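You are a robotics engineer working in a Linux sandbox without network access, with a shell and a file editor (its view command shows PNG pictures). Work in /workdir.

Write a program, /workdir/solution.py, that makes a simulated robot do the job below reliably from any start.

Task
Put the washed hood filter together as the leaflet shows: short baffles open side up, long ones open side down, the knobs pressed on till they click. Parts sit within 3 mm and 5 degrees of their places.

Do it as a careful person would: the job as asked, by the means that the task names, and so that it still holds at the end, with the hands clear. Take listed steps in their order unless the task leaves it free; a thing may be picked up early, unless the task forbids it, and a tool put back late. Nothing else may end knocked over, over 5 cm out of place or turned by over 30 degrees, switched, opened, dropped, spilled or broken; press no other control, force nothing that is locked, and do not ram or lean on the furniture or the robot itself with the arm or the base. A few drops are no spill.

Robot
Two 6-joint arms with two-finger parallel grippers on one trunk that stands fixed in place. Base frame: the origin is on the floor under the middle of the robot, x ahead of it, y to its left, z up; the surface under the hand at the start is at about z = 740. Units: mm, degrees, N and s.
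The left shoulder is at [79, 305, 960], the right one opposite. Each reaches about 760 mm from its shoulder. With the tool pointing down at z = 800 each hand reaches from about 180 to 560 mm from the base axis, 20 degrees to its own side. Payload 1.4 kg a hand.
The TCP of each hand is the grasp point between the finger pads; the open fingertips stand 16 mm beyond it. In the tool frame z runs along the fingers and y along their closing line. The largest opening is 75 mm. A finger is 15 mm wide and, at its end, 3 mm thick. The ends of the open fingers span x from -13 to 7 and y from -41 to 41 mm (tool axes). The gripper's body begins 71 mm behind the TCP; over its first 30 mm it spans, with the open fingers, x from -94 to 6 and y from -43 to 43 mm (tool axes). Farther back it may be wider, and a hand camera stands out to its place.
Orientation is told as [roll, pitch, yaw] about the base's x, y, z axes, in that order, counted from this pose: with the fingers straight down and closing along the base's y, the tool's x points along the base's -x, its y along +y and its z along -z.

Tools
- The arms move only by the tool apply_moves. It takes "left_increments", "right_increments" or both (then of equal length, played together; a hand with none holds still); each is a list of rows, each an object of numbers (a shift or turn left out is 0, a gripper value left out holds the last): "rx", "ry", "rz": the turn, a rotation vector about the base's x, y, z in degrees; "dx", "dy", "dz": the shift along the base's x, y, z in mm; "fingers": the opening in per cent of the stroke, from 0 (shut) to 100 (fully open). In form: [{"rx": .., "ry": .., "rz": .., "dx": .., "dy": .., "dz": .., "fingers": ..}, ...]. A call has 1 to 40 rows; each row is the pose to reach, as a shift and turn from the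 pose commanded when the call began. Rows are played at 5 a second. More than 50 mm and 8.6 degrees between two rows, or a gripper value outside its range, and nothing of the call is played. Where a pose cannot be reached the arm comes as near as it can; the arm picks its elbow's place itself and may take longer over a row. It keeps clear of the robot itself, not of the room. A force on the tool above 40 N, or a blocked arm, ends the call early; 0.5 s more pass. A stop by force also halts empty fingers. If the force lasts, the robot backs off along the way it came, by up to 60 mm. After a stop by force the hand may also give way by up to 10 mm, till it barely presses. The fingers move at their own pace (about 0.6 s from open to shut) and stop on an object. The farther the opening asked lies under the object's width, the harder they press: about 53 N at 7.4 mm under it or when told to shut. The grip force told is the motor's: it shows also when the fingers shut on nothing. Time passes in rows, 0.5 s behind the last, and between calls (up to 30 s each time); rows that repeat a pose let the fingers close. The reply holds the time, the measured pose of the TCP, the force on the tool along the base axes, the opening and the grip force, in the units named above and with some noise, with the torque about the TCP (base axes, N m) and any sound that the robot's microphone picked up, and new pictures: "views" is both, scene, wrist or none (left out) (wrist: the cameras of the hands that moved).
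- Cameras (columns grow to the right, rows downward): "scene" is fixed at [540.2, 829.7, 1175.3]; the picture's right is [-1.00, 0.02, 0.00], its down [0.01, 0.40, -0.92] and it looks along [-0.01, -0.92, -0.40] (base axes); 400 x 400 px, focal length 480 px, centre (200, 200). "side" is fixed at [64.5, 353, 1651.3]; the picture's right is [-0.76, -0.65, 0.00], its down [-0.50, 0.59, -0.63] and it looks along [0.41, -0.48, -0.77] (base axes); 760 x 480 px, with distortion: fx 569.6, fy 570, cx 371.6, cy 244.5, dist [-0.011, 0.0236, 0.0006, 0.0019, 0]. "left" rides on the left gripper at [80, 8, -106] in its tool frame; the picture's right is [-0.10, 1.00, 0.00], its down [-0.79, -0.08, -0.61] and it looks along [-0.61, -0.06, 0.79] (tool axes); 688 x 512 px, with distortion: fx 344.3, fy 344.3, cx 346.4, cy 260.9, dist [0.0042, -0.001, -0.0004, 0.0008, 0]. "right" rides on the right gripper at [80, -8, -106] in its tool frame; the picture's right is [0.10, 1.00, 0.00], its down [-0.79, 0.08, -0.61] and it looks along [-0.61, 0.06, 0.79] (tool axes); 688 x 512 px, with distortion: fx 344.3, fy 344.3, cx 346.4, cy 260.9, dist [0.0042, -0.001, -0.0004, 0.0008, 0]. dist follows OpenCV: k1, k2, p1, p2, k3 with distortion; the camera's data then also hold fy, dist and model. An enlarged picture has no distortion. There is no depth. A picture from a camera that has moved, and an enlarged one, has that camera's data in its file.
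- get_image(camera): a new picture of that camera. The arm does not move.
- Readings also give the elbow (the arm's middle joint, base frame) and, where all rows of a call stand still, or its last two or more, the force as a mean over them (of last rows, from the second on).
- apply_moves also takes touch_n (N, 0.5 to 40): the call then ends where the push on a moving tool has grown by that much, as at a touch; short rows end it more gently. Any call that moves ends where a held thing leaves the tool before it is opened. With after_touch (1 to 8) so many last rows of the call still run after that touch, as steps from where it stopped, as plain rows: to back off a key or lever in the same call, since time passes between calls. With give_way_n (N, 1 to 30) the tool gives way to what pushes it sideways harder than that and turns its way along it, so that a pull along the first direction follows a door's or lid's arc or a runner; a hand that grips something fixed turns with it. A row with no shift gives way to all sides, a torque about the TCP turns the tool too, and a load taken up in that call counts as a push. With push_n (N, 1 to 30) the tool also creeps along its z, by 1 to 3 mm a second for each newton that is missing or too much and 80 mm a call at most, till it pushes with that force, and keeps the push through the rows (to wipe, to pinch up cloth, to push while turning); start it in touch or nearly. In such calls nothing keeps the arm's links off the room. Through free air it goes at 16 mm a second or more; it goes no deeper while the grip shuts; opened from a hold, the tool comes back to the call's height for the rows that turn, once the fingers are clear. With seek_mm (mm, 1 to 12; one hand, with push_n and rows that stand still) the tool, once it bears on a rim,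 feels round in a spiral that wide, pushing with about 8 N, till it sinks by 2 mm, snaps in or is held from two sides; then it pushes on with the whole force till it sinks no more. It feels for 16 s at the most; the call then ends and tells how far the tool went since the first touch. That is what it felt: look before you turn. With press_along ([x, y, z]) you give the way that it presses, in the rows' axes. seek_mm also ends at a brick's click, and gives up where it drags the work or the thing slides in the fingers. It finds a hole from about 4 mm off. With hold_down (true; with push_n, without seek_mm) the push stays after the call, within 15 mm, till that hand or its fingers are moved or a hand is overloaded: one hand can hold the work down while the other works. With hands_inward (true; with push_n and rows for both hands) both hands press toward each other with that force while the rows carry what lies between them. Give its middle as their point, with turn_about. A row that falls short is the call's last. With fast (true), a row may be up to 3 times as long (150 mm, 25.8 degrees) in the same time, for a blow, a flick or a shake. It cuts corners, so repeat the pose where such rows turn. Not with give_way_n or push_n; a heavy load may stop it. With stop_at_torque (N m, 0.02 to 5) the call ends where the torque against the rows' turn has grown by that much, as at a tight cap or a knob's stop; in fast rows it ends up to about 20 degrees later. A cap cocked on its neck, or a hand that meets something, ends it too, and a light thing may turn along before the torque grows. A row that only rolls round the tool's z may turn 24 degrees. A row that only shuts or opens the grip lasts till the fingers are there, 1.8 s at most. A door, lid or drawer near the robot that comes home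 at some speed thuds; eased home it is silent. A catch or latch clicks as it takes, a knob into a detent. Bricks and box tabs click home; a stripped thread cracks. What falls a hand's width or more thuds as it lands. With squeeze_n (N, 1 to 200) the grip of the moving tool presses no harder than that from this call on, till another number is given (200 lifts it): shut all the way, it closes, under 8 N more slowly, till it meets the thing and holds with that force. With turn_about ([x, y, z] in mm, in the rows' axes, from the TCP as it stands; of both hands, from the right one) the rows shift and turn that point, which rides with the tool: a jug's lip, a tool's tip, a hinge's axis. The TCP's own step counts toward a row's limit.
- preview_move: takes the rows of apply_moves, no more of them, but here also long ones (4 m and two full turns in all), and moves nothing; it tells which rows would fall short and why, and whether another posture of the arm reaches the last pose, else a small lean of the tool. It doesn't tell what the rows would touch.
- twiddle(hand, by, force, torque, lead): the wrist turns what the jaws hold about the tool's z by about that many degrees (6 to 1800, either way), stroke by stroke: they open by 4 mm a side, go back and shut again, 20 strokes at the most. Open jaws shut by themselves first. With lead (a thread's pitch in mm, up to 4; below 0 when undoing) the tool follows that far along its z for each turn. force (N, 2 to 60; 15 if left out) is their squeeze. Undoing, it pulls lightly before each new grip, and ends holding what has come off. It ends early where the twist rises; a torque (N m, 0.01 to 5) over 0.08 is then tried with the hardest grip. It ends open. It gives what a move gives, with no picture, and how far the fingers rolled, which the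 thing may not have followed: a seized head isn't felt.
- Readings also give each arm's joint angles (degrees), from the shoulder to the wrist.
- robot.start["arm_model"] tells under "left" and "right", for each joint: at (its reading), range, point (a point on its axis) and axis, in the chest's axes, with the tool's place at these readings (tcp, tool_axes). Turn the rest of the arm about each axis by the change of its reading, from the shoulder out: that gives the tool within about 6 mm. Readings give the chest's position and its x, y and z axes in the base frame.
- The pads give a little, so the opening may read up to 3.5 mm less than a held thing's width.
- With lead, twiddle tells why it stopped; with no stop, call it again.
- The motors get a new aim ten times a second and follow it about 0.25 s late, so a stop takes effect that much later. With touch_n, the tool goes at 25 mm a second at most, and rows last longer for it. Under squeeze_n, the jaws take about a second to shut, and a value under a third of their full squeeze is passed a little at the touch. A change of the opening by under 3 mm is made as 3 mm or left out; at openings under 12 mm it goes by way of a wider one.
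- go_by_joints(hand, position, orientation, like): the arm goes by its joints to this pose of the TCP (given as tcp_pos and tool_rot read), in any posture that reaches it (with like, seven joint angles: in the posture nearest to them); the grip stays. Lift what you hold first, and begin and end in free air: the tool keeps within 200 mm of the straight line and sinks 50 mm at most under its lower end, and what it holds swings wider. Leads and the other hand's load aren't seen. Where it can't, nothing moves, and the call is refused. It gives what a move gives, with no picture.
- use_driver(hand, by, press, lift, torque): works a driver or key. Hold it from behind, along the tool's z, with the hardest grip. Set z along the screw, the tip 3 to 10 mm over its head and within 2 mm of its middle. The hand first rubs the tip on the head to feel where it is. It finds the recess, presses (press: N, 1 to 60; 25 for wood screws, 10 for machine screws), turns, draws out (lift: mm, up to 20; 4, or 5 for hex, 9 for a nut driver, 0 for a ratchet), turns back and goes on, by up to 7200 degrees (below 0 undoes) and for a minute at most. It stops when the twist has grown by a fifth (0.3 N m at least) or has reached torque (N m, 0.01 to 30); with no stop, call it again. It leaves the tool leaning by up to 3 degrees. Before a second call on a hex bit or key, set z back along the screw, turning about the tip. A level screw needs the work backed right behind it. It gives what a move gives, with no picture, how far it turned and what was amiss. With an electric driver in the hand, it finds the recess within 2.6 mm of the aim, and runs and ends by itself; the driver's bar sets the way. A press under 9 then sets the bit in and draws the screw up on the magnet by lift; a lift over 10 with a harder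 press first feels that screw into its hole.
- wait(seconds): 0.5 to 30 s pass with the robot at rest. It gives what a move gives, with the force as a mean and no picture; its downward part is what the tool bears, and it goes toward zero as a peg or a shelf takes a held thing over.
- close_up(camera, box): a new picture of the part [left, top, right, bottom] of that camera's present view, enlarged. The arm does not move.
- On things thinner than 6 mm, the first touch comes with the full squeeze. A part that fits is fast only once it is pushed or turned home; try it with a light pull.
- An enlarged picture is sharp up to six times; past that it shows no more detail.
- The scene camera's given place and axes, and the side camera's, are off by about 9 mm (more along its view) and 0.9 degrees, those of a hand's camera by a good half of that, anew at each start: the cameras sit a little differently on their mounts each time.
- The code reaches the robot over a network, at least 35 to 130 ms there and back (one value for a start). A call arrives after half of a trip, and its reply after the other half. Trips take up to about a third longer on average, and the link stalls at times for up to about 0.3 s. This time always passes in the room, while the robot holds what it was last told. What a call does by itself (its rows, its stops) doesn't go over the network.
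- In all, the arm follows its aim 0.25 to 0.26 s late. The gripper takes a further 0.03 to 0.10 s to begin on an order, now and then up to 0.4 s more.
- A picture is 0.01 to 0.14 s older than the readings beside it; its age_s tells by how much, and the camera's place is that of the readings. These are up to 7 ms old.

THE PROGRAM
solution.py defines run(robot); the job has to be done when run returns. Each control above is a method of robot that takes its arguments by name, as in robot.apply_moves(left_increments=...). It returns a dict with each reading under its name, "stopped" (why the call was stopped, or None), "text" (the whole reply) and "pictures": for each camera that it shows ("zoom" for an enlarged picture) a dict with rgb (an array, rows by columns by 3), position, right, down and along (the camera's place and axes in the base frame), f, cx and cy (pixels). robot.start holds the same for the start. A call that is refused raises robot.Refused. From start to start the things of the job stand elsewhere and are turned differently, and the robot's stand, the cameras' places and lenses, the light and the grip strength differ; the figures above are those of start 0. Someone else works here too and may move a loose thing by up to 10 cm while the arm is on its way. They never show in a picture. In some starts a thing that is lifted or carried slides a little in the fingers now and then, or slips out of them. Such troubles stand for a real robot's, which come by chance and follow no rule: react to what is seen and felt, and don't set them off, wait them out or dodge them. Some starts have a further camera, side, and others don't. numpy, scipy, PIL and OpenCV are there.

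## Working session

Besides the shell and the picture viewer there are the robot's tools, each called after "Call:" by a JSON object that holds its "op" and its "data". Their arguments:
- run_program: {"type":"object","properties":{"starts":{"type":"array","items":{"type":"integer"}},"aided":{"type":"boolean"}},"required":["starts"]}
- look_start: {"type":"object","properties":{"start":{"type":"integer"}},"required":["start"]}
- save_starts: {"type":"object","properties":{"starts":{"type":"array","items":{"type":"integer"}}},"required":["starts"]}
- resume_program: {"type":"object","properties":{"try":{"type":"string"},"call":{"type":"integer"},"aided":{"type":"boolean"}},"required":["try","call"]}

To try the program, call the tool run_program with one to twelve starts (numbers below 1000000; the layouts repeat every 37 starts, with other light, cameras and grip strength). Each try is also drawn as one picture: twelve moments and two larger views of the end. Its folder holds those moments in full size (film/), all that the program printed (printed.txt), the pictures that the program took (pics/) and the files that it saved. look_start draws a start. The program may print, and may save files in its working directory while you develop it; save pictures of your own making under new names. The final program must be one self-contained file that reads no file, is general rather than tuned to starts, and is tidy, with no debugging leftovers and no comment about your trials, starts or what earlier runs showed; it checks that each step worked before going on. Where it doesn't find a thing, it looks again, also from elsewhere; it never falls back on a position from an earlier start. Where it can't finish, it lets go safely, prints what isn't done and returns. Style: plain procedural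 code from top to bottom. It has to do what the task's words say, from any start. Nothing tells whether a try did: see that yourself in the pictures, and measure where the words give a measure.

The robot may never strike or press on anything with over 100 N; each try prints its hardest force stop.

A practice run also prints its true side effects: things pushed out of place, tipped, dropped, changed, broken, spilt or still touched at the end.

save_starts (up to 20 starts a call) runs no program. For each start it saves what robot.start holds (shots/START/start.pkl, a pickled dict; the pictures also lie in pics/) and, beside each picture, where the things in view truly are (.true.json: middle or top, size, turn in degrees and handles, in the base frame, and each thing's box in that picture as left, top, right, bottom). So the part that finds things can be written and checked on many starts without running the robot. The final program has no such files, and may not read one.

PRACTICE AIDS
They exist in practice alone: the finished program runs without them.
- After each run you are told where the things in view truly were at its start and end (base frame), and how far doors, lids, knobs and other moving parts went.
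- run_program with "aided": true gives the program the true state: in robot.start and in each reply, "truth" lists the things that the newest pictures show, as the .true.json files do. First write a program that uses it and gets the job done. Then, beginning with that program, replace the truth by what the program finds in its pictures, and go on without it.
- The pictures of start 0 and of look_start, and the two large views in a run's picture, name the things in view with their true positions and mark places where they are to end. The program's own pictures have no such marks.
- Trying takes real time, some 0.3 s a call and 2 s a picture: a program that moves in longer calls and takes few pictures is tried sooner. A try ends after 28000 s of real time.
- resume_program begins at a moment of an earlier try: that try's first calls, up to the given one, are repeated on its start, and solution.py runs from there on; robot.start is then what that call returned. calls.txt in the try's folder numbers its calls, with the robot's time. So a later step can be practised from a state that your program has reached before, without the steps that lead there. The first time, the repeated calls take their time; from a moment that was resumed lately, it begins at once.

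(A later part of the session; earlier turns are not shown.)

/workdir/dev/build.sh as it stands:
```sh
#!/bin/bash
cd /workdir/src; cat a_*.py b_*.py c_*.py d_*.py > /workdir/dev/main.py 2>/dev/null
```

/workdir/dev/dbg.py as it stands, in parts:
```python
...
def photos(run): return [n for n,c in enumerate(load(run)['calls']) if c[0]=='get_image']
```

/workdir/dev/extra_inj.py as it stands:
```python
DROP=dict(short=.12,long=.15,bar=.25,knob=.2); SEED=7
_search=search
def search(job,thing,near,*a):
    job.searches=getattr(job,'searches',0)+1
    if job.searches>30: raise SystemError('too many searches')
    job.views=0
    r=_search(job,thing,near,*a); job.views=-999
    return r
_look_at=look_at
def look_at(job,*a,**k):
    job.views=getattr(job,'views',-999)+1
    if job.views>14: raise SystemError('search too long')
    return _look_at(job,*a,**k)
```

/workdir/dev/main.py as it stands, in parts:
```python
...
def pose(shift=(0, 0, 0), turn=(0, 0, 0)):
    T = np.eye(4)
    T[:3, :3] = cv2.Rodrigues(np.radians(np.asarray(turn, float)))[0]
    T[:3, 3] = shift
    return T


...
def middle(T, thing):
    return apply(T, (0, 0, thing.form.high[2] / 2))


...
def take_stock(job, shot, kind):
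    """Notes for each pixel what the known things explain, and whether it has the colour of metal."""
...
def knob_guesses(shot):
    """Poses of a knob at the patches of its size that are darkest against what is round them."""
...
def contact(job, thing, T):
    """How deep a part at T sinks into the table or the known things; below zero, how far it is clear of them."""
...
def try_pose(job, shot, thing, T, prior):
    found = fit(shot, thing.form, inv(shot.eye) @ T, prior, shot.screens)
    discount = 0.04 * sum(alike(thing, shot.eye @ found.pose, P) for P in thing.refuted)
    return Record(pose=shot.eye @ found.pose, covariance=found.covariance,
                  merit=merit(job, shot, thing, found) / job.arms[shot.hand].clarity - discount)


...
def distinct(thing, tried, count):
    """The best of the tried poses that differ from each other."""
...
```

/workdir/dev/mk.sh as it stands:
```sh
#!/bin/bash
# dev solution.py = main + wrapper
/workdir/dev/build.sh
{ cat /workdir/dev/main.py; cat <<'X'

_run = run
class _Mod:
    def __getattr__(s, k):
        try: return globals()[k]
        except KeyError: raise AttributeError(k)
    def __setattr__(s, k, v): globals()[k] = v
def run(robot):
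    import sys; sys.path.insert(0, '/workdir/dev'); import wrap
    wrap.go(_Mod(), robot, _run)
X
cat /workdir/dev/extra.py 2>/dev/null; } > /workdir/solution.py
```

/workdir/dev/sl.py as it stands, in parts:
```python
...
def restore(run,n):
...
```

```bash
cd /workdir; grep -vE "#|settle|force" runs/035_start162/trace.txt | cut -c1-170
```

```text
   0  SEARCH long8 near [593.4   0.4 820.9]
   4   FOUND True [ 586.7  -81.6  767.3 -167.4  -57.7   -2.4]
   4 FILL long [  0.  -26.    9.6] t=658
   4  pick right long8 at [586.7 -81.6 767.3] up=-1.00 g=[-28.8 -16.2  -8.4] z=[3.4 0.  9.4] price 13.4
  15   picked True w=1.0
  15  put_by long8 to [ 500.9 -256.8  756.8]
  20    lowered True [0.3 0.4 4.7] F=[7.8, -0.4, -2.4]
  22   put [-107.1 -355.5   11.   126.9  126.9    0.8] lost=True holder=None
  22  SEARCH long8 near [ 500.9 -256.8  756.8]
  26   FOUND True [ 500.8 -255.3  758.5  123.5  130.9   -0. ]
  26  pick right long8 at [ 500.8 -255.3  758.5] up=-1.00 g=[-82.    0.   -7.1] z=[ 5.3 -0.   8.5] price 6.4
  32   picked True w=33.0
  32  put_by long8 to [ 621.4 -245.6  830.1]
  37    lowered False [-0.7 -2.8  6.1] F=[-1.1, 0.8, 2.3]
  39   put [  13.  -351.    85.7   79.1  -21.7  131. ] lost=True holder=None
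  39  SEARCH long8 near [ 621.4 -245.6  830.1]
  43   FOUND True [ 568.9 -227.3  746.     1.3   -0.3  -25.1]
  43  pick right long8 at [ 568.9 -227.3  746. ] up=1.00 g=[-47.1  -0.   20.4] z=[ 6.4 -0.  -7.7] price 2.2
  53   picked True w=33.0
  53  put_in long8 to [ -0.  -26.    9.6]
  58    lined True [-0.9  0.2 -0.6 -0.2  0.1  0.2] sd [0.7 0.2 0.3 0.3 0.1 0.1]
  59    lowered True [-0.  -0.6  0.7] F=[-0.6, -1.0, 0.2]
  62   put [  0.1 -25.6   9.9  -0.1  -0.3   0. ] lost=False holder=frame
  62 FILL long [  0.  -78.1   9.6] t=852
  62  drag right long7 at [ 688.  -240.1  744.1] by [-169.3  -14.9   -0. ] price 8.6
  72     TRIM right [0.1 0.8 0.5 1.8 0.2 0.3]
  73     TRIM right [ 0.2  0.7  1.1  1.8 -0.   0.4]
  74     TRIM right [ 0.   0.9  0.9  1.8 -0.1  0.3]
  76     TRIM right [ 0.2  0.9  0.8  1.8 -0.4  0.3]
  76  SEARCH long7 near [ 522.2 -256.1  743.9]
  80   FOUND True [ 519.1 -254.3  746.8    0.3   -0.7  -83.3]
  80  pick right long7 at [ 519.1 -254.3  746.8] up=1.00 g=[31.3 -0.  20.8] z=[-5.7  0.  -8.2] price 2.3
  88   picked True w=33.3
  88  put_in long7 to [  0.  -78.1   9.6]
  96    lined True [ 0.1 -0.7  0.1 -0.2 -0.1 -0. ] sd [0.5 0.1 0.2 0.2 0.1 0.1]
  97    lowered True [-0.3  0.9  1. ] F=[-1.3, -0.8, 0.8]
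 100   put [  0.1 -77.7  10.5   0.1  -0.8   0.1] lost=False holder=frame
 102 REVIEW long True [ 0.2 -0.6  0.5] [0.1 0.7 0.5] [0.2 0.4 0.5] [ 0.5 -0.5  0.6]
```

```bash
cd /workdir/dev; cp extra.py extra_resume2.py; sed '1s/.*/DROP=dict(short=.15,long=.2,bar=.2,knob=.12); SEED=11/' extra_inj.py > extra.py; ./mk.sh; awk 'length>120' main.py
```

```text
(no output)
```

Call:
{"op": "run_program", "data": {"starts": [186,188,190,192,195,197,201,203], "aided": true}}

```text
start 186: the program ran to its end; ended at 1091 s after 554 calls; force stops 0; side effects: none; picture: runs/036_start186/film.png
truly, at the start (base frame, mm): filter frame middle [614.0, -60.0, 763.0], turned -90.0 degrees; short baffle middle [424.0, 283.0, 750.0], turned -2.0 degrees; short baffle middle [487.0, 283.0, 750.0], turned -4.0 degrees; short baffle middle [550.0, 275.0, 750.0], turned -2.0 degrees; short baffle middle [613.0, 276.0, 750.0], turned -4.0 degrees; short baffle middle [675.0, 268.0, 750.0], turned -2.0 degrees; long baffle middle [488.0, -382.0, 750.0], turned -2.0 degrees; long baffle middle [551.0, -379.0, 750.0], turned 0.0 degrees; long baffle middle [614.0, -384.0, 750.0], turned -2.0 degrees; long baffle middle [677.0, -381.0, 750.0], turned 0.0 degrees; clamp bar middle [405.0, -47.0, 762.0], turned -92.0 degrees; clamp bar middle [453.0, -49.0, 762.0], turned -92.0 degrees; black snap knob middle [427.0, -298.0, 754.0], turned -91.0 degrees; black snap knob middle [426.0, -352.0, 754.0], turned -91.0 degrees; black snap knob middle [425.0, -406.0, 754.0], turned -91.0 degrees; black snap knob middle [424.0, -460.0, 754.0], turned -91.0 degrees
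truly, at the end (base frame, mm): filter frame middle [614.0, -60.0, 763.0], turned -90.0 degrees; short baffle middle [615.0, -163.0, 754.0], turned -90.0 degrees; short baffle middle [614.0, -112.0, 754.0], turned -90.0 degrees; short baffle middle [614.0, -60.0, 754.0], turned -89.0 degrees; short baffle middle [613.0, -8.0, 754.0], turned -90.0 degrees; short baffle middle [613.0, 44.0, 754.0], turned 91.0 degrees; long baffle middle [614.0, 19.0, 760.0], turned 90.0 degrees; long baffle middle [614.0, -34.0, 760.0], turned 91.0 degrees; long baffle middle [614.0, -86.0, 760.0], turned 90.0 degrees; long baffle middle [615.0, -138.0, 760.0], turned 91.0 degrees; clamp bar middle [703.0, -59.0, 785.0], turned -90.0 degrees; clamp bar middle [525.0, -60.0, 785.0], turned -90.0 degrees; black snap knob middle [527.0, -193.0, 784.0], turned -75.0 degrees; black snap knob middle [704.0, -191.0, 784.0], turned -16.0 degrees; black snap knob middle [525.0, 71.0, 784.0], turned -33.0 degrees; black snap knob middle [702.0, 73.0, 784.0], turned -45.0 degrees
The filter is assembled.
res +++++++++++++++ calls 550 real 1692 in calls 801 cpu 392

start 188: the program ran to its end; ended at 1817 s after 727 calls; force stops 0; side effects: none; picture: runs/036_start188/film.png
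truly, at the start (base frame, mm): filter frame middle [562.0, 50.0, 763.0], turned -90.0 degrees; short baffle middle [363.0, 388.0, 750.0], turned 3.0 degrees; short baffle middle [426.0, 394.0, 750.0], turned 1.0 degrees; short baffle middle [489.0, 391.0, 750.0], turned 3.0 degrees; short baffle middle [552.0, 397.0, 750.0], turned 1.0 degrees; short baffle middle [615.0, 395.0, 750.0], turned 3.0 degrees; long baffle middle [446.0, -302.0, 750.0], turned -14.0 degrees; long baffle middle [508.0, -313.0, 750.0], turned -12.0 degrees; long baffle middle [569.0, -331.0, 750.0], turned -14.0 degrees; long baffle middle [631.0, -342.0, 750.0], turned -12.0 degrees; clamp bar middle [357.0, 83.0, 762.0], turned -90.0 degrees; clamp bar middle [405.0, 83.0, 762.0], turned -90.0 degrees; black snap knob middle [404.0, -206.0, 754.0], turned -103.0 degrees; black snap knob middle [392.0, -259.0, 754.0], turned -103.0 degrees; black snap knob middle [379.0, -311.0, 754.0], turned -103.0 degrees; black snap knob middle [367.0, -364.0, 754.0], turned -103.0 degrees
truly, at the end (base frame, mm): filter frame middle [563.0, 50.0, 763.0], turned -90.0 degrees; short baffle middle [562.0, -54.0, 754.0], turned -90.0 degrees; short baffle middle [563.0, -2.0, 754.0], turned -90.0 degrees; short baffle middle [564.0, 51.0, 754.0], turned -90.0 degrees; short baffle middle [563.0, 102.0, 754.0], turned -90.0 degrees; short baffle middle [563.0, 154.0, 754.0], turned -90.0 degrees; long baffle middle [563.0, 128.0, 760.0], turned 90.0 degrees; long baffle middle [564.0, 77.0, 760.0], turned -90.0 degrees; long baffle middle [563.0, 23.0, 760.0], turned -90.0 degrees; long baffle middle [563.0, -28.0, 760.0], turned -90.0 degrees; clamp bar middle [652.0, 49.0, 785.0], turned -90.0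 degrees; clamp bar middle [476.0, 51.0, 785.0], turned -90.0 degrees; black snap knob middle [446.0, -82.0, 752.0], turned -99.0 degrees; black snap knob middle [652.0, -82.0, 784.0], turned -134.0 degrees; black snap knob middle [475.0, 182.0, 784.0], turned -118.0 degrees; black snap knob middle [652.0, 182.0, 784.0], turned -30.0 degrees
^^^^^^^^^^
  File "/workdir/dev/wrap.py", line 33, in g
    r=f(*a,**k)
  File "solution.py", line 1729, in search
    r=_search(job,thing,near,*a); job.views=-999
  File "solution.py", line 1362, in search
    look_twice(job, shot, thing)
    ~~~~~~~~~~^^^^^^^^^^^^^^^^^^
  File "solution.py", line 1344, in look_twice
    second = look_at(job, shot.hand, (x, y + (60 if y > shot.eye[1, 3] else -60)), 260, 0)
  File "solution.py", line 1734, in look_at
    if job.views>14: raise SystemError('search too long')
                     ^^^^^^^^^^^^^^^^^^^^^^^^^^^^^^^^^^^^
SystemError: search too long

res ++++++++++++++ calls 722 real 2663 in calls 1282 cpu 835

start 190: the program ran to its end; ended at 1119 s after 540 calls; force stops 0; side effects: none; picture: runs/036_start190/film.png
truly, at the start (base frame, mm): filter frame middle [598.0, 8.0, 763.0], turned -89.0 degrees; short baffle middle [445.0, 352.0, 750.0], turned 1.0 degrees; short baffle middle [508.0, 357.0, 750.0], turned -1.0 degrees; short baffle middle [571.0, 353.0, 750.0], turned 1.0 degrees; short baffle middle [634.0, 358.0, 750.0], turned -1.0 degrees; short baffle middle [697.0, 354.0, 750.0], turned 1.0 degrees; long baffle middle [446.0, -359.0, 750.0], turned -16.0 degrees; long baffle middle [508.0, -371.0, 750.0], turned -14.0 degrees; long baffle middle [568.0, -391.0, 750.0], turned -16.0 degrees; long baffle middle [630.0, -403.0, 750.0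], turned -14.0 degrees; clamp bar middle [364.0, 35.0, 762.0], turned -84.0 degrees; clamp bar middle [412.0, 40.0, 762.0], turned -84.0 degrees; black snap knob middle [407.0, -262.0, 754.0], turned -105.0 degrees; black snap knob middle [393.0, -314.0, 754.0], turned -105.0 degrees; black snap knob middle [379.0, -366.0, 754.0], turned -105.0 degrees; black snap knob middle [365.0, -419.0, 754.0], turned -105.0 degrees
truly, at the end (base frame, mm): filter frame middle [598.0, 8.0, 763.0], turned -89.0 degrees; short baffle middle [601.0, -95.0, 754.0], turned -89.0 degrees; short baffle middle [599.0, -43.0, 754.0], turned -89.0 degrees; short baffle middle [598.0, 8.0, 754.0], turned -89.0 degrees; short baffle middle [597.0, 60.0, 754.0], turned -89.0 degrees; short baffle middle [596.0, 112.0, 754.0], turned -89.0 degrees; long baffle middle [596.0, 87.0, 760.0], turned -89.0 degrees; long baffle middle [598.0, 34.0, 760.0], turned -89.0 degrees; long baffle middle [599.0, -17.0, 760.0], turned -89.0 degrees; long baffle middle [599.0, -69.0, 760.0], turned -89.0 degrees; clamp bar middle [687.0, 10.0, 785.0], turned -89.0 degrees; clamp bar middle [509.0, 7.0, 785.0], turned -89.0 degrees; black snap knob middle [512.0, -125.0, 784.0], turned -91.0 degrees; black snap knob middle [689.0, -122.0, 784.0], turned 39.0 degrees; black snap knob middle [508.0, 139.0, 784.0], turned -104.0 degrees; black snap knob middle [685.0, 142.0, 784.0], turned -43.0 degrees
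The filter is assembled.
res +++++++++++++++ calls 535 real 1708 in calls 807 cpu 426

start 192: the program ran to its end; ended at 1068 s after 509 calls; force stops 0; side effects: none; picture: runs/036_start192/film.png
truly, at the start (base frame, mm): filter frame middle [592.0, 51.0, 763.0], turned -101.0 degrees; short baffle middle [386.0, 398.0, 750.0], turned 6.0 degrees; short baffle middle [448.0, 407.0, 750.0], turned 4.0 degrees; short baffle middle [511.0, 409.0, 750.0], turned 6.0 degrees; short baffle middle [574.0, 418.0, 750.0], turned 4.0 degrees; short baffle middle [637.0, 420.0, 750.0], turned 6.0 degrees; long baffle middle [433.0, -319.0, 750.0], turned 2.0 degrees; long baffle middle [495.0, -311.0, 750.0], turned 4.0 degrees; long baffle middle [558.0, -312.0, 750.0], turned 2.0 degrees; long baffle middle [621.0, -304.0, 750.0], turned 4.0 degrees; clamp bar middle [350.0, 39.0, 762.0], turned -88.0 degrees; clamp bar middle [398.0, 41.0, 762.0], turned -88.0 degrees; black snap knob middle [365.0, -240.0, 754.0], turned -87.0 degrees; black snap knob middle [368.0, -293.0, 754.0], turned -87.0 degrees; black snap knob middle [371.0, -347.0, 754.0], turned -87.0 degrees; black snap knob middle [374.0, -401.0, 754.0], turned -87.0 degrees
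truly, at the end (base frame, mm): filter frame middle [593.0, 51.0, 763.0], turned -101.0 degrees; short baffle middle [573.0, -51.0, 754.0], turned -101.0 degrees; short baffle middle [583.0, 0.0, 754.0], turned -101.0 degrees; short baffle middle [593.0, 51.0, 754.0], turned -101.0 degrees; short baffle middle [602.0, 102.0, 754.0], turned -101.0 degrees; short baffle middle [612.0, 153.0, 754.0], turned -101.0 degrees; long baffle middle [607.0, 128.0, 760.0], turned 79.0 degrees; long baffle middle [598.0, 77.0, 760.0], turned 79.0 degrees; long baffle middle [588.0, 25.0, 760.0], turned 79.0 degrees; long baffle middle [578.0, -26.0, 760.0], turned 79.0 degrees; clamp bar middle [680.0, 35.0, 785.0], turned -101.0 degrees; clamp bar middle [505.0, 67.0, 785.0], turned -101.0 degrees; black snap knob middle [704.0, 164.0, 784.0], turned -53.0 degrees; black snap knob middle [530.0, 197.0, 784.0], turned -38.0 degrees; black snap knob middle [655.0, -95.0, 784.0], turned -112.0 degrees; black snap knob middle [481.0, -62.0, 784.0], turned -38.0 degrees
The filter is assembled.
res +++++++++++++++ calls 506 real 1629 in calls 756 cpu 387

start 195: the program ran to its end; ended at 997 s after 418 calls; force stops 0; side effects: none; picture: runs/036_start195/film.png
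truly, at the start (base frame, mm): filter frame middle [548.0, 40.0, 763.0], turned -91.0 degrees; short baffle middle [378.0, 388.0, 750.0], turned 1.0 degrees; short baffle middle [441.0, 392.0, 750.0], turned -1.0 degrees; short baffle middle [504.0, 388.0, 750.0], turned 1.0 degrees; short baffle middle [567.0, 392.0, 750.0], turned -1.0 degrees; short baffle middle [630.0, 388.0, 750.0], turned 1.0 degrees; long baffle middle [381.0, -295.0, 750.0], turned 0.0 degrees; long baffle middle [444.0, -290.0, 750.0], turned 2.0 degrees; long baffle middle [507.0, -293.0, 750.0], turned 0.0 degrees; long baffle middle [570.0, -288.0, 750.0], turned 2.0 degrees; clamp bar middle [299.0, 59.0, 762.0], turned -94.0 degrees; clamp bar middle [347.0, 55.0, 762.0], turned -94.0 degrees; black snap knob middle [316.0, -213.0, 754.0], turned -89.0 degrees; black snap knob middle [317.0, -267.0, 754.0], turned -89.0 degrees; black snap knob middle [318.0, -321.0, 754.0], turned -89.0 degrees; black snap knob middle [319.0, -375.0, 754.0], turned -89.0 degrees
truly, at the end (base frame, mm): filter frame middle [548.0, 40.0, 763.0], turned -91.0 degrees; short baffle middle [545.0, -65.0, 754.0], turned -92.0 degrees; short baffle middle [546.0, -12.0, 754.0], turned -92.0 degrees; short baffle middle [548.0, 40.0, 754.0], turned -91.0 degrees; short baffle middle [550.0, 91.0, 754.0], turned -92.0 degrees; short baffle middle [550.0, 144.0, 754.0], turned -91.0 degrees; long baffle middle [550.0, 118.0, 760.0], turned 89.0 degrees; long baffle middle [548.0, 66.0, 760.0], turned 89.0 degrees; long baffle middle [547.0, 14.0, 760.0], turned 89.0 degrees; long baffle middle [546.0, -38.0, 760.0], turned 89.0 degrees; clamp bar middle [636.0, 38.0, 785.0], turned -91.0 degrees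; clamp bar middle [459.0, 42.0, 785.0], turned -91.0 degrees; black snap knob middle [639.0, 170.0, 784.0], turned -46.0 degrees; black snap knob middle [415.0, -157.0, 750.0], turned -32.0 degrees; black snap knob middle [318.0, -321.0, 754.0], turned -89.0 degrees; red rubber mat middle [548.0, 40.0, 742.0], turned -91.0 degrees
^^^^^^^^^^
  File "/workdir/dev/wrap.py", line 33, in g
    r=f(*a,**k)
  File "solution.py", line 1729, in search
    r=_search(job,thing,near,*a); job.views=-999
  File "solution.py", line 1362, in search
    look_twice(job, shot, thing)
    ~~~~~~~~~~^^^^^^^^^^^^^^^^^^
  File "solution.py", line 1344, in look_twice
    second = look_at(job, shot.hand, (x, y + (60 if y > shot.eye[1, 3] else -60)), 260, 0)
  File "solution.py", line 1734, in look_at
    if job.views>14: raise SystemError('search too long')
                     ^^^^^^^^^^^^^^^^^^^^^^^^^^^^^^^^^^^^
SystemError: search too long

res ++++++++++++ calls 415 real 1577 in calls 666 cpu 405

start 197: the program ran to its end; ended at 1048 s after 556 calls; force stops 0; side effects: none; picture: runs/036_start197/film.png
truly, at the start (base frame, mm): filter frame middle [548.0, 109.0, 763.0], turned -91.0 degrees; short baffle middle [363.0, 441.0, 750.0], turned 1.0 degrees; short baffle middle [426.0, 445.0, 750.0], turned -1.0 degrees; short baffle middle [489.0, 441.0, 750.0], turned 1.0 degrees; short baffle middle [552.0, 444.0, 750.0], turned -1.0 degrees; short baffle middle [615.0, 440.0, 750.0], turned 1.0 degrees; long baffle middle [388.0, -248.0, 750.0], turned -6.0 degrees; long baffle middle [451.0, -250.0, 750.0], turned -4.0 degrees; long baffle middle [513.0, -260.0, 750.0], turned -6.0 degrees; long baffle middle [576.0, -261.0, 750.0], turned -4.0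 degrees; clamp bar middle [307.0, 118.0, 762.0], turned -85.0 degrees; clamp bar middle [355.0, 122.0, 762.0], turned -85.0 degrees; black snap knob middle [332.0, -160.0, 754.0], turned -95.0 degrees; black snap knob middle [327.0, -214.0, 754.0], turned -95.0 degrees; black snap knob middle [323.0, -268.0, 754.0], turned -95.0 degrees; black snap knob middle [318.0, -322.0, 754.0], turned -95.0 degrees
truly, at the end (base frame, mm): filter frame middle [549.0, 110.0, 763.0], turned -91.0 degrees; short baffle middle [547.0, 6.0, 754.0], turned -91.0 degrees; short baffle middle [549.0, 58.0, 754.0], turned -90.0 degrees; short baffle middle [549.0, 110.0, 754.0], turned -91.0 degrees; short baffle middle [550.0, 161.0, 754.0], turned -91.0 degrees; short baffle middle [549.0, 213.0, 754.0], turned -91.0 degrees; long baffle middle [549.0, 188.0, 760.0], turned 89.0 degrees; long baffle middle [550.0, 136.0, 760.0], turned -91.0 degrees; long baffle middle [548.0, 84.0, 760.0], turned -91.0 degrees; long baffle middle [549.0, 32.0, 760.0], turned -91.0 degrees; clamp bar middle [637.0, 109.0, 785.0], turned -91.0 degrees; clamp bar middle [460.0, 111.0, 785.0], turned -91.0 degrees; black snap knob middle [459.0, -21.0, 784.0], turned -171.0 degrees; black snap knob middle [636.0, -23.0, 784.0], turned -140.0 degrees; black snap knob middle [462.0, 243.0, 784.0], turned -49.0 degrees; black snap knob middle [639.0, 241.0, 784.0], turned -51.0 degrees
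The filter is assembled.
res +++++++++++++++ calls 555 real 1600 in calls 792 cpu 359

start 201: the program ran to its end; ended at 689 s after 406 calls; force stops 0; side effects: none; picture: runs/036_start201/film.png
truly, at the start (base frame, mm): filter frame middle [537.0, -51.0, 763.0], turned -88.0 degrees; short baffle middle [346.0, 271.0, 750.0], turned 6.0 degrees; short baffle middle [408.0, 281.0, 750.0], turned 4.0 degrees; short baffle middle [471.0, 282.0, 750.0], turned 6.0 degrees; short baffle middle [534.0, 292.0, 750.0], turned 4.0 degrees; short baffle middle [597.0, 293.0, 750.0], turned 6.0 degrees; long baffle middle [422.0, -378.0, 750.0], turned -1.0 degrees; long baffle middle [485.0, -374.0, 750.0], turned 1.0 degrees; long baffle middle [548.0, -379.0, 750.0], turned -1.0 degrees; long baffle middle [611.0, -375.0, 750.0], turned 1.0 degrees; clamp bar middle [315.0, -60.0, 762.0], turned -94.0 degrees; clamp bar middle [363.0, -63.0, 762.0], turned -94.0 degrees; black snap knob middle [360.0, -294.0, 754.0], turned -90.0 degrees; black snap knob middle [360.0, -348.0, 754.0], turned -90.0 degrees; black snap knob middle [359.0, -402.0, 754.0], turned -90.0 degrees; black snap knob middle [359.0, -456.0, 754.0], turned -90.0 degrees
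truly, at the end (base frame, mm): filter frame middle [537.0, -51.0, 763.0], turned -88.0 degrees; short baffle middle [542.0, -155.0, 754.0], turned -88.0 degrees; short baffle middle [539.0, -103.0, 754.0], turned 93.0 degrees; short baffle middle [537.0, -51.0, 754.0], turned 92.0 degrees; short baffle middle [536.0, 0.0, 754.0], turned 92.0 degrees; short baffle middle [532.0, 52.0, 754.0], turned 92.0 degrees; long baffle middle [535.0, 27.0, 760.0], turned 92.0 degrees; long baffle middle [536.0, -25.0, 760.0], turned 93.0 degrees; long baffle middle [538.0, -77.0, 760.0], turned 93.0 degrees; long baffle middle [540.0, -129.0, 760.0], turned 92.0 degrees; clamp bar middle [625.0, -47.0, 785.0], turned -88.0 degrees; clamp bar middle [448.0, -56.0, 785.0], turned -88.0 degrees; black snap knob middle [454.0, -187.0, 784.0], turned -72.0 degrees; black snap knob middle [631.0, -179.0, 784.0], turned -118.0 degrees; black snap knob middle [444.0, 77.0, 784.0], turned -29.0 degrees; black snap knob middle [620.0, 84.0, 784.0], turned 17.0 degrees
The filter is assembled.
res +++++++++++++++ calls 405 real 1025 in calls 538 cpu 186

start 203: the program ran to its end; ended at 997 s after 526 calls; force stops 0; side effects: none; picture: runs/036_start203/film.png
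truly, at the start (base frame, mm): filter frame middle [587.0, 82.0, 763.0], turned -104.0 degrees; short baffle middle [361.0, 430.0, 750.0], turned 4.0 degrees; short baffle middle [423.0, 438.0, 750.0], turned 2.0 degrees; short baffle middle [486.0, 437.0, 750.0], turned 4.0 degrees; short baffle middle [549.0, 445.0, 750.0], turned 2.0 degrees; short baffle middle [612.0, 445.0, 750.0], turned 4.0 degrees; long baffle middle [463.0, -235.0, 750.0], turned -5.0 degrees; long baffle middle [526.0, -235.0, 750.0], turned -3.0 degrees; long baffle middle [589.0, -244.0, 750.0], turned -5.0 degrees; long baffle middle [652.0, -244.0, 750.0], turned -3.0 degrees; clamp bar middle [343.0, 92.0, 762.0], turned -92.0 degrees; clamp bar middle [391.0, 90.0, 762.0], turned -92.0 degrees; black snap knob middle [405.0, -148.0, 754.0], turned -94.0 degrees; black snap knob middle [402.0, -202.0, 754.0], turned -94.0 degrees; black snap knob middle [398.0, -256.0, 754.0], turned -94.0 degrees; black snap knob middle [395.0, -310.0, 754.0], turned -94.0 degrees
truly, at the end (base frame, mm): filter frame middle [588.0, 82.0, 763.0], turned -104.0 degrees; short baffle middle [563.0, -19.0, 754.0], turned -104.0 degrees; short baffle middle [574.0, 31.0, 754.0], turned -104.0 degrees; short baffle middle [588.0, 81.0, 754.0], turned -104.0 degrees; short baffle middle [600.0, 132.0, 754.0], turned -104.0 degrees; short baffle middle [612.0, 183.0, 754.0], turned -103.0 degrees; long baffle middle [606.0, 158.0, 760.0], turned -104.0 degrees; long baffle middle [593.0, 107.0, 760.0], turned -104.0 degrees; long baffle middle [582.0, 56.0, 760.0], turned -103.0 degrees; long baffle middle [569.0, 6.0, 760.0], turned -104.0 degrees; clamp bar middle [673.0, 61.0, 785.0], turned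 -103.0 degrees; clamp bar middle [502.0, 102.0, 785.0], turned -103.0 degrees; black snap knob middle [470.0, -26.0, 784.0], turned -78.0 degrees; black snap knob middle [642.0, -67.0, 784.0], turned -116.0 degrees; black snap knob middle [533.0, 231.0, 784.0], turned -47.0 degrees; black snap knob middle [705.0, 189.0, 784.0], turned 13.0 degrees
The filter is assembled.
res +++++++++++++++ calls 525 real 1486 in calls 736 cpu 303
```

```bash
cd /workdir; for s in 188 195; do echo == $s; grep -vE "settle|force|TRIM" runs/036_start$s/trace.txt | awk '/FILL knob/{f=1} f' | grep -vE "^(Trace|  File|    )" | tail -42 | cut -c1-150; done; cat dev/pv.py
```

```text
== 188
 653   FOUND True [ 628.7  150.1  775.4    0.2 -169.8  -37.2]
 653  pick left knob13 at [628.7 150.1 775.4] up=-0.90 g=[ 3.2 12.1  8.6] z=[-2.5 -9.3  2.6] price 29.6
 656      #381 l frame0 ok 0.70 [ 1.4 -0.7 -0.3 -0.1  0.1 -0.1]
 656      #382 l knob13 ok 0.53 [ 3.4 14.6 -0.6  6.4 -5.5 -0.1]
 660      #383 l frame0 ok 0.75 [-0.9 -0.4 -0.7  0.1  0.1 -0.1]
 660      #384 l knob13 NO 0.33 [-4.3  0.9 -1.  -0.2 -0.4 -0. ]
 660   picked False w=41.0
 660  SEARCH knob13 near [626.5 160.3 781.4]
 662      #385 l frame0 ok 0.75 [-0.6 -0.3  0.3  0.2 -0.1 -0.2]
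 664      #386 l frame0 ok 0.76 [0.9 2.8 0.3 0.2 0.1 0.4]
 666      #387 l frame0 ok 0.67 [-1.5 -3.   0.7 -0.  -0.2 -0.3]
 668      #388 l frame0 ok 0.86 [0.9 2.4 0.2 0.  0.1 0.2]
 670      #389 l frame0 ok 0.86 [ 0.7  0.1 -0.   0.   0.   0.1]
 673      #390 r frame0 ok 0.83 [-0.1  0.5  0.   0.  -0.1 -0.1]
 675      #391 r frame0 ok 0.73 [-1.  -0.5  0.7 -0.3 -0.3 -0.4]
 678      #392 l frame0 ok 0.71 [-0.4 -1.4 -0.8  0.1  0.1 -0. ]
 680      #393 l frame0 ok 0.73 [ 2.1  1.1  0.6 -0.  -0.2 -0.1]
 683      #394 r frame0 ok 0.76 [ 0.7 -0.4 -0.1  0.2 -0.1  0. ]
 685      #395 r frame0 ok 0.74 [-1.3  0.4  0.4 -0.2 -0.2 -0.4]
 685   FOUND True [ 639.5  102.   765.1   91.2   18.3 -129. ]
 685  pick left knob13 at [639.5 102.  765.1] up=0.34 g=[-8.  -4.6 21.2] z=[ 6.1  3.5 -7.1] price 38.2
 688      #396 l frame0 ok 0.89 [ 0.  -1.3 -0.5 -0.1  0.  -0.1]
 688      #397 l knob13 NO 0.41 [ 8.1 -4.4  0.7 -0.   1.4  0. ]
 688   picked False w=41.0
 688  SEARCH knob13 near [639.5 102.  765.1]
 690      #398 l frame0 ok 0.82 [-0.5 -0.2  0.5  0.1  0.1 -0.1]
 692      #399 l frame0 ok 0.79 [ 0.3 -0.6 -0.4 -0.   0.1 -0. ]
 695      #400 r frame0 ok 0.84 [ 0.8 -0.5 -0.2  0.1 -0.1  0. ]
 698      #401 l frame0 ok 0.80 [-0.1  0.6  0.6  0.2 -0.   0.2]
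 700      #402 l frame0 ok 0.71 [-0.8 -0.7  0.5  0.1 -0.2 -0.1]
 702      #403 l frame0 ok 0.89 [ 0.4  0.3 -0.2 -0.   0.1  0. ]
 704      #404 l frame0 ok 0.84 [0.8 1.6 0.3 0.1 0.2 0.3]
 707      #405 r frame0 ok 0.83 [-0.8  0.6  0.1 -0.   0.   0.1]
 709      #406 r frame0 ok 0.76 [-0.3  1.3  0.2 -0.3 -0.1 -0.2]
 712      #407 l frame0 ok 0.72 [-0.6 -0.8 -0.5  0.1  0.1 -0.1]
 714      #408 l frame0 ok 0.70 [ 1.7  1.5  0.1 -0.  -0.2  0.1]
 717      #409 r frame0 ok 0.74 [ 0.6 -0.9  0.1  0.  -0.  -0.1]
 719      #410 r frame0 ok 0.75 [ 1.4 -1.7 -0.4 -0.1  0.2 -0.1]
 722      #411 l frame0 ok 0.73 [-0.2 -0.7 -0.3 -0.  -0.2 -0.2]
 722 Traceback (most recent call last):
SystemError: search too long

== 195
 362      #234 l knob12 ok 0.79 [ 1.7 -0.5  0.5  0.1  0.4  0. ]
 364   picked True w=20.5
 364  put_in knob12 to [-88.7 132.2  28.2]
 364    INJECT row 12 of 25
 365    STOP injected: the held thing left the tool
 365   put [-103.  -175.3   90.4    0.     0.   -43.2] lost=False holder=left
 365  SEARCH knob12 near [ 446.2 -130.2  834.5]
 368      #235 r frame0 ok 0.66 [ 0.8 -0.8 -1.1 -0.1  0.7  0.1]
 370      #236 r frame0 ok 0.86 [-1.3  0.9 -0.8  0.1 -0.2 -0.1]
 370   FOUND True [612.  -13.4 754.9  -1.9   9.5  -0.2]
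 370  pick right knob12 at [612.  -13.4 754.9] up=0.99 g=[-4.6 -2.6 18.6] z=[ 6.5  3.8 -6.6] price 19.9
 372      #237 r frame0 ok 0.73 [ 1.1 -2.3  1.2  0.  -0.1 -0.1]
 372      #238 r knob12 NO 0.43 [ 2.1 -3.4 -2.6 -7.5 -8.6 -0.1]
 372   picked False w=42.1
 372  SEARCH knob12 near [612.  -13.4 754.9]
 374      #239 r frame0 ok 0.83 [-0.1  1.8 -0.7  0.1  0.1  0. ]
 376      #240 r frame0 ok 0.79 [-0.3  0.5  0.2 -0.2  0.1  0.3]
 376   FOUND True [ 618.2  136.7  777.7    0.3 -168.2  -37.3]
 376  pick left knob12 at [618.2 136.7 777.7] up=-0.90 g=[ 3.3 12.1  8.6] z=[-2.5 -9.3  2.6] price 36.9
 379      #241 l frame0 ok 0.62 [-0.9 -1.5 -0.6 -0.1  0.1 -0.4]
 379      #242 l knob12 ok 0.45 [ 5.5 17.1  3.3  4.5 -3.6 -0.2]
 382      #243 l frame0 ok 0.71 [0.5 1.2 0.2 0.1 0.1 0.1]
 382      #244 l knob12 NO 0.29 [-1.9  5.1 -0.9  0.2 -0.1 -0. ]
 382   picked False w=41.2
 382  SEARCH knob12 near [614.5 148.2 781. ]
 384      #245 l frame0 ok 0.69 [-1.2 -1.3  0.   0.2  0.1 -0. ]
 386      #246 l frame0 ok 0.79 [-0.1  1.2  0.2 -0.2 -0.  -0.1]
 389      #247 r frame0 ok 0.76 [ 1.5 -2.5  0.4 -0.2 -0.  -0.3]
 392      #248 l frame0 ok 0.59 [ 0.7  0.5  0.5  0.2 -0.3  0.2]
 394      #249 l frame0 ok 0.79 [-0.3 -0.1 -0.2 -0.1  0.1 -0.2]
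 396      #250 l frame0 ok 0.70 [-0.6  0.4  1.4 -0.   0.   0.2]
 398      #251 l frame0 ok 0.79 [-0.  -0.1 -0.2 -0.1  0.1 -0.2]
 400      #252 l frame0 ok 0.70 [ 0.3  1.1  0.  -0.   0.1  0. ]
 402      #253 l frame0 ok 0.62 [-1.7 -1.7  1.1  0.2  0.3 -0.2]
 405      #254 r frame0 ok 0.68 [ 0.8  1.2 -0.9  0.2  0.1  0. ]
 407      #255 r frame0 ok 0.66 [-0.3  2.3 -0.6  0.  -0.2  0.2]
 410      #256 l frame0 ok 0.81 [ 0.2  0.5 -0.1 -0.1 -0.1  0.1]
 412      #257 l frame0 ok 0.65 [-0.2  0.1  0.2  0.1  0.2  0. ]
 415      #258 r frame0 ok 0.81 [-1.3 -0.3  0.4 -0.2 -0.1 -0.2]
 415 Traceback (most recent call last):
SystemError: search too long

from dbg import *
import sys
run=sys.argv[1]; L=load(run); ims=[]
P=photos(run)
for n in map(int,sys.argv[2:]):
    n=min(P,key=lambda p:abs(p-n)); shot=m.shot_of(picture(L,n),[])
    im=draw(shot,[(m.SHAPES[u['kind']],u['T'],u['scr'],(0,255,0) if u['ok'] else (0,0,255)) for u in L['tracks'] if u['call']==n and u['score']>0],1,.85)[::-1,::-1].copy()
    cv2.putText(im,f"{run} {n}",(5,18),0,.6,(0,255,255),2); ims.append(im)
grid(ims,2)
```

```bash
cd /workdir/dev; python pv.py 036_start195 368 370 376 389; cp m.png m1.png; cd ..;  grep -vE "settle|force|TRIM" runs/036_start188/trace.txt | awk '/FILL knob/{f=1} f' | grep -E "INJECT|SEARCH|FOUND|pick|press|FILL" | cut -c1-150
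```

```text
 524 FILL knob [ 88.7 132.2  28.2] t=1242
 524  pick right knob15 at [ 374.6 -361.7  744. ] up=1.00 g=[-2.4  0.  20.6] z=[ 3.4 -0.  -9.4] price 3.6
 532   picked True w=20.3
 532    INJECT row 21 of 24
 533  SEARCH knob15 near [362.2  26.1 808.2]
 538   FOUND True [375.3  -2.6 742.5   0.2   0.3   0. ]
 538  pick left knob15 at [375.3  -2.6 742.5] up=1.00 g=[-3.   3.  19.5] z=[ 4.4 -4.4 -7.9] price 1.2
 544   picked True w=20.3
 556    pressed True [-0.5  0.2  1.4] F=[12.3, -2.0, -3.0]
 558 FILL knob [-88.7 132.2  28.2] t=1307
 558  pick right knob12 at [ 386.8 -309.1  744. ] up=1.00 g=[-2.4 -4.2 19. ] z=[ 3.5  6.  -7.2] price 1.5
 568   picked True w=20.5
 584    pressed True [-0.8  2.9  1.1] F=[-5.1, -7.6, -2.2]
 586 FILL knob [  88.7 -132.2   28.2] t=1345
 586  pick right knob14 at [ 399.5 -256.4  744. ] up=1.00 g=[-2.4 -4.2 19. ] z=[ 3.5  6.  -7.2] price 1.4
 595   picked True w=20.3
 615    pressed True [0.1 2.3 1.5] F=[1.3, 2.2, -2.8]
 617 FILL knob [ -88.7 -132.2   28.2] t=1378
 617  pick right knob13 at [ 412.2 -203.9  744.1] up=1.00 g=[-2.3 -0.6 20.6] z=[ 3.3  0.9 -9.4] price 0.3
 626   picked True w=20.5
 626    INJECT row 15 of 15
 627  SEARCH knob13 near [475.8 -79.  793.8]
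 631   FOUND True [ 640.2   52.6  764.4   82.3   21.1 -130.2]
 631  pick right knob13 at [640.2  52.6 764.4] up=0.43 g=[-2.4 -2.4 24.6] z=[ 1.8  1.8 -9.7] price 26.6
 643   picked False w=34.9
 643  SEARCH knob13 near [640.4  47.6 757.6]
 653   FOUND True [ 628.7  150.1  775.4    0.2 -169.8  -37.2]
 653  pick left knob13 at [628.7 150.1 775.4] up=-0.90 g=[ 3.2 12.1  8.6] z=[-2.5 -9.3  2.6] price 29.6
 660   picked False w=41.0
 660  SEARCH knob13 near [626.5 160.3 781.4]
 685   FOUND True [ 639.5  102.   765.1   91.2   18.3 -129. ]
 685  pick left knob13 at [639.5 102.  765.1] up=0.34 g=[-8.  -4.6 21.2] z=[ 6.1  3.5 -7.1] price 38.2
 688   picked False w=41.0
 688  SEARCH knob13 near [639.5 102.  765.1]
```

View /workdir/dev/m1.png

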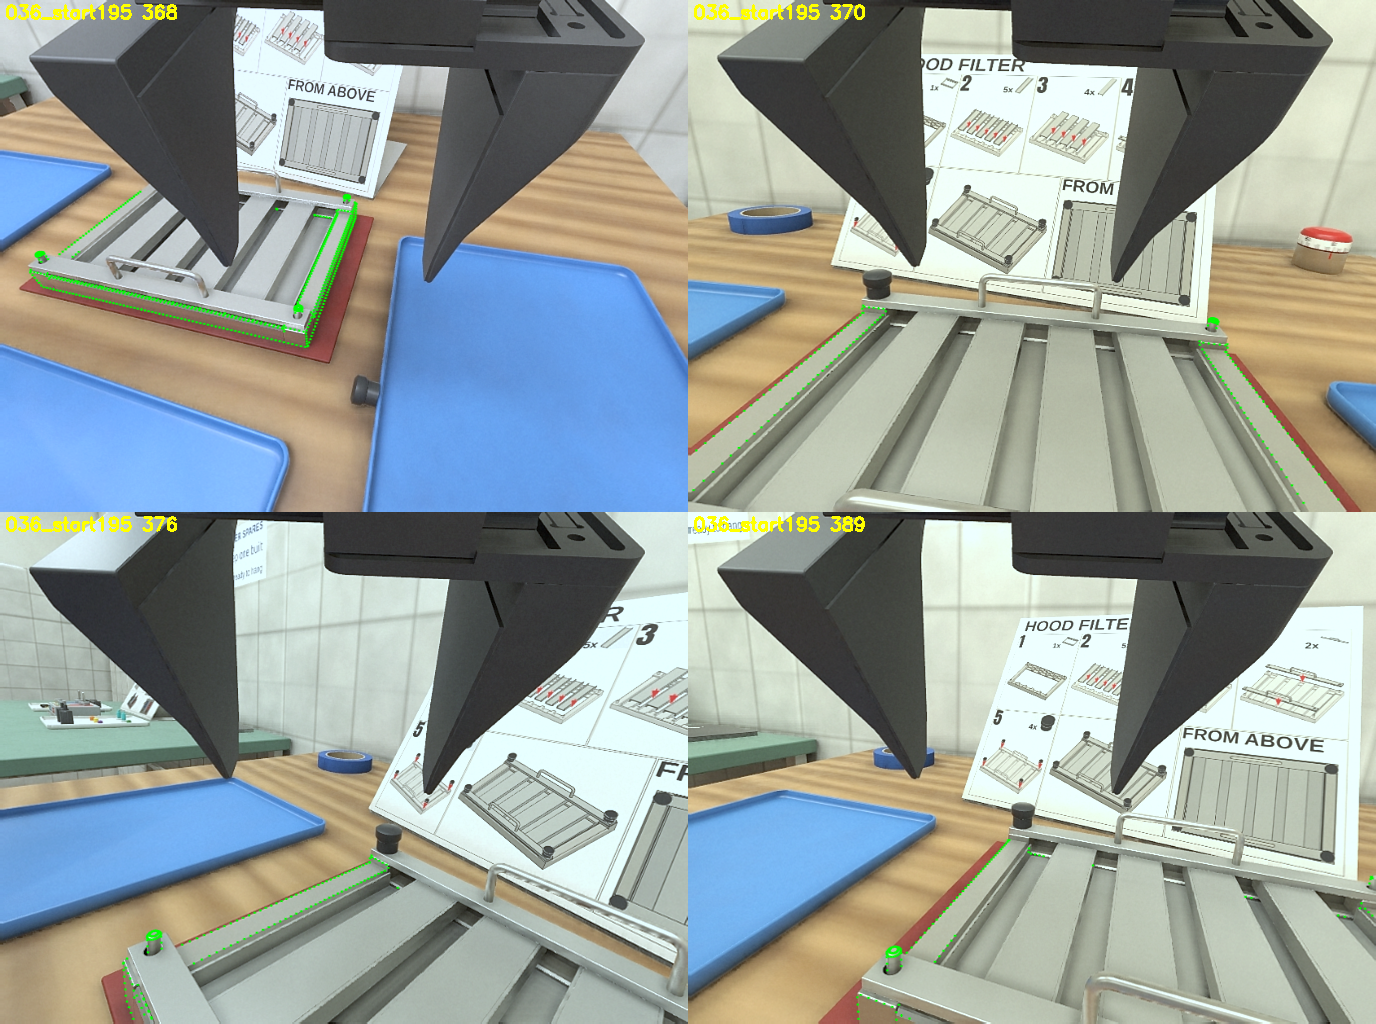

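```bash
cd /workdir/dev; cat > kc.py <<'X'
from sl import *
def show(run,n,i,truth):
    job,shot=restore(run,n); th=job.things[i]; th.lost=True; th.refuted=[]
    m.take_stock(job,shot,'knob'); G=m.knob_guesses(shot)
    print(run,n,'clarity',round(job.arms[shot.hand].clarity,2),'guesses',sorted({tuple(np.round(m.middle(T,th)[:2]/10)*10) for T,_ in G}))
    R=[m.try_pose(job,shot,th,T,np.diag(np.square(s))) for T,s in G]
    for f in m.distinct(th,R,5): print('    ',m.middle(f.pose,th),round(f.pose[2,2],2),round(f.merit,2),round(m.contact(job,th,f.pose),1))
    near=[f for f in R if np.linalg.norm(m.middle(f.pose,th)[:2]-truth)<20]
    for f in sorted(near,key=lambda f:-f.merit)[:3]: print('   T',m.middle(f.pose,th),round(f.pose[2,2],2),round(f.merit,2),round(m.contact(job,th,f.pose),1))
if __name__=='__main__':
    for n in photos('036_start195'):
        if 366<n<378: show('036_start195',n,12,(415,-157))
    for n in photos('036_start188'):
        if 627<n<632: show('036_start188',n,13,(446,-82))
X
python kc.py; python pv.py 036_start188 629 631 645 647; cp m.png m2.png
```

```text
036_start195 368 clarity 0.69 guesses [(np.float64(420.0), np.float64(-150.0)), (np.float64(590.0), np.float64(-30.0)), (np.float64(590.0), np.float64(-20.0)), (np.float64(610.0), np.float64(-20.0)), (np.float64(610.0), np.float64(-10.0)), (np.float64(630.0), np.float64(-10.0)), (np.float64(630.0), np.float64(-0.0))]
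     [ 417.65 -154.26  753.6 ] 0.14 0.92 0.9
     [611.15 -16.46 768.36] 0.43 0.89 3.3
     [613.33 -15.64 764.49] 0.98 0.81 2.3
     [611.69 -16.45 770.69] -0.91 0.8 3.9
     [ 416.57 -155.42  751.92] -0.21 0.77 4.5
   T [ 417.65 -154.26  753.6 ] 0.14 0.92 0.9
   T [ 418.78 -154.43  751.52] 0.11 0.9 3.0
   T [ 416.24 -155.16  755.93] 0.03 0.84 -1.0
036_start195 370 clarity 0.89 guesses [(np.float64(580.0), np.float64(-50.0)), (np.float64(580.0), np.float64(80.0)), (np.float64(580.0), np.float64(90.0)), (np.float64(580.0), np.float64(130.0)), (np.float64(590.0), np.float64(90.0)), (np.float64(590.0), np.float64(130.0)), (np.float64(610.0), np.float64(-60.0)), (np.float64(610.0), np.float64(90.0)), (np.float64(610.0), np.float64(140.0)), (np.float64(630.0), np.float64(-70.0)), (np.float64(640.0), np.float64(100.0)), (np.float64(640.0), np.float64(160.0))]
036_start195 372 clarity 0.76 guesses [(np.float64(520.0), np.float64(-30.0)), (np.float64(520.0), np.float64(-20.0)), (np.float64(530.0), np.float64(-20.0)), (np.float64(530.0), np.float64(0.0)), (np.float64(590.0), np.float64(-70.0)), (np.float64(610.0), np.float64(-70.0)), (np.float64(640.0), np.float64(-60.0))]
036_start195 374 clarity 0.86 guesses [(np.float64(600.0), np.float64(-10.0)), (np.float64(600.0), np.float64(30.0)), (np.float64(600.0), np.float64(130.0)), (np.float64(610.0), np.float64(-10.0)), (np.float64(610.0), np.float64(40.0)), (np.float64(620.0), np.float64(40.0)), (np.float64(620.0), np.float64(150.0)), (np.float64(630.0), np.float64(-10.0)), (np.float64(630.0), np.float64(-0.0)), (np.float64(630.0), np.float64(50.0)), (np.float64(640.0), np.float64(160.0))]
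     [616.26 142.29 768.81] -0.9 0.61 0.9
     [616.84 144.33 767.71] 0.33 0.6 4.5
     [616.42  40.01 768.5 ] 0.42 0.56 2.6
     [619.99 144.91 767.47] 0.33 0.54 3.8
     [616.2   41.79 765.64] -0.95 0.53 1.6
036_start195 376 clarity 0.82 guesses [(np.float64(570.0), np.float64(80.0)), (np.float64(590.0), np.float64(80.0)), (np.float64(590.0), np.float64(90.0)), (np.float64(590.0), np.float64(130.0)), (np.float64(610.0), np.float64(90.0)), (np.float64(610.0), np.float64(100.0)), (np.float64(620.0), np.float64(90.0)), (np.float64(620.0), np.float64(140.0)), (np.float64(640.0), np.float64(100.0)), (np.float64(640.0), np.float64(160.0))]
     [614.75 144.31 767.91] 0.33 0.5 2.9
036_start188 629 clarity 0.78 guesses [(np.float64(610.0), np.float64(-10.0)), (np.float64(610.0), np.float64(40.0)), (np.float64(630.0), np.float64(-0.0)), (np.float64(630.0), np.float64(50.0)), (np.float64(650.0), np.float64(10.0)), (np.float64(650.0), np.float64(60.0))]
     [633.27  49.07 768.47] 0.43 0.86 3.3
     [632.91  -2.05 768.86] 0.46 0.83 2.3
     [632.04  -1.2  766.31] 1.0 0.75 0.9
     [612.35  -9.95 784.63] 0.46 0.64 -5.4
     [631.89  49.71 766.25] 1.0 0.62 1.8
036_start188 631 clarity 0.72 guesses [(np.float64(580.0), np.float64(40.0)), (np.float64(600.0), np.float64(-0.0)), (np.float64(600.0), np.float64(40.0)), (np.float64(600.0), np.float64(50.0)), (np.float64(620.0), np.float64(0.0)), (np.float64(620.0), np.float64(60.0)), (np.float64(630.0), np.float64(50.0)), (np.float64(650.0), np.float64(0.0)), (np.float64(650.0), np.float64(10.0)), (np.float64(650.0), np.float64(60.0))]
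     [631.75  49.98 765.49] 0.43 0.61 3.6
     [632.03  51.6  769.87] 0.88 0.53 0.7
     [626.79  50.69 765.52] -0.14 0.47 3.1
```

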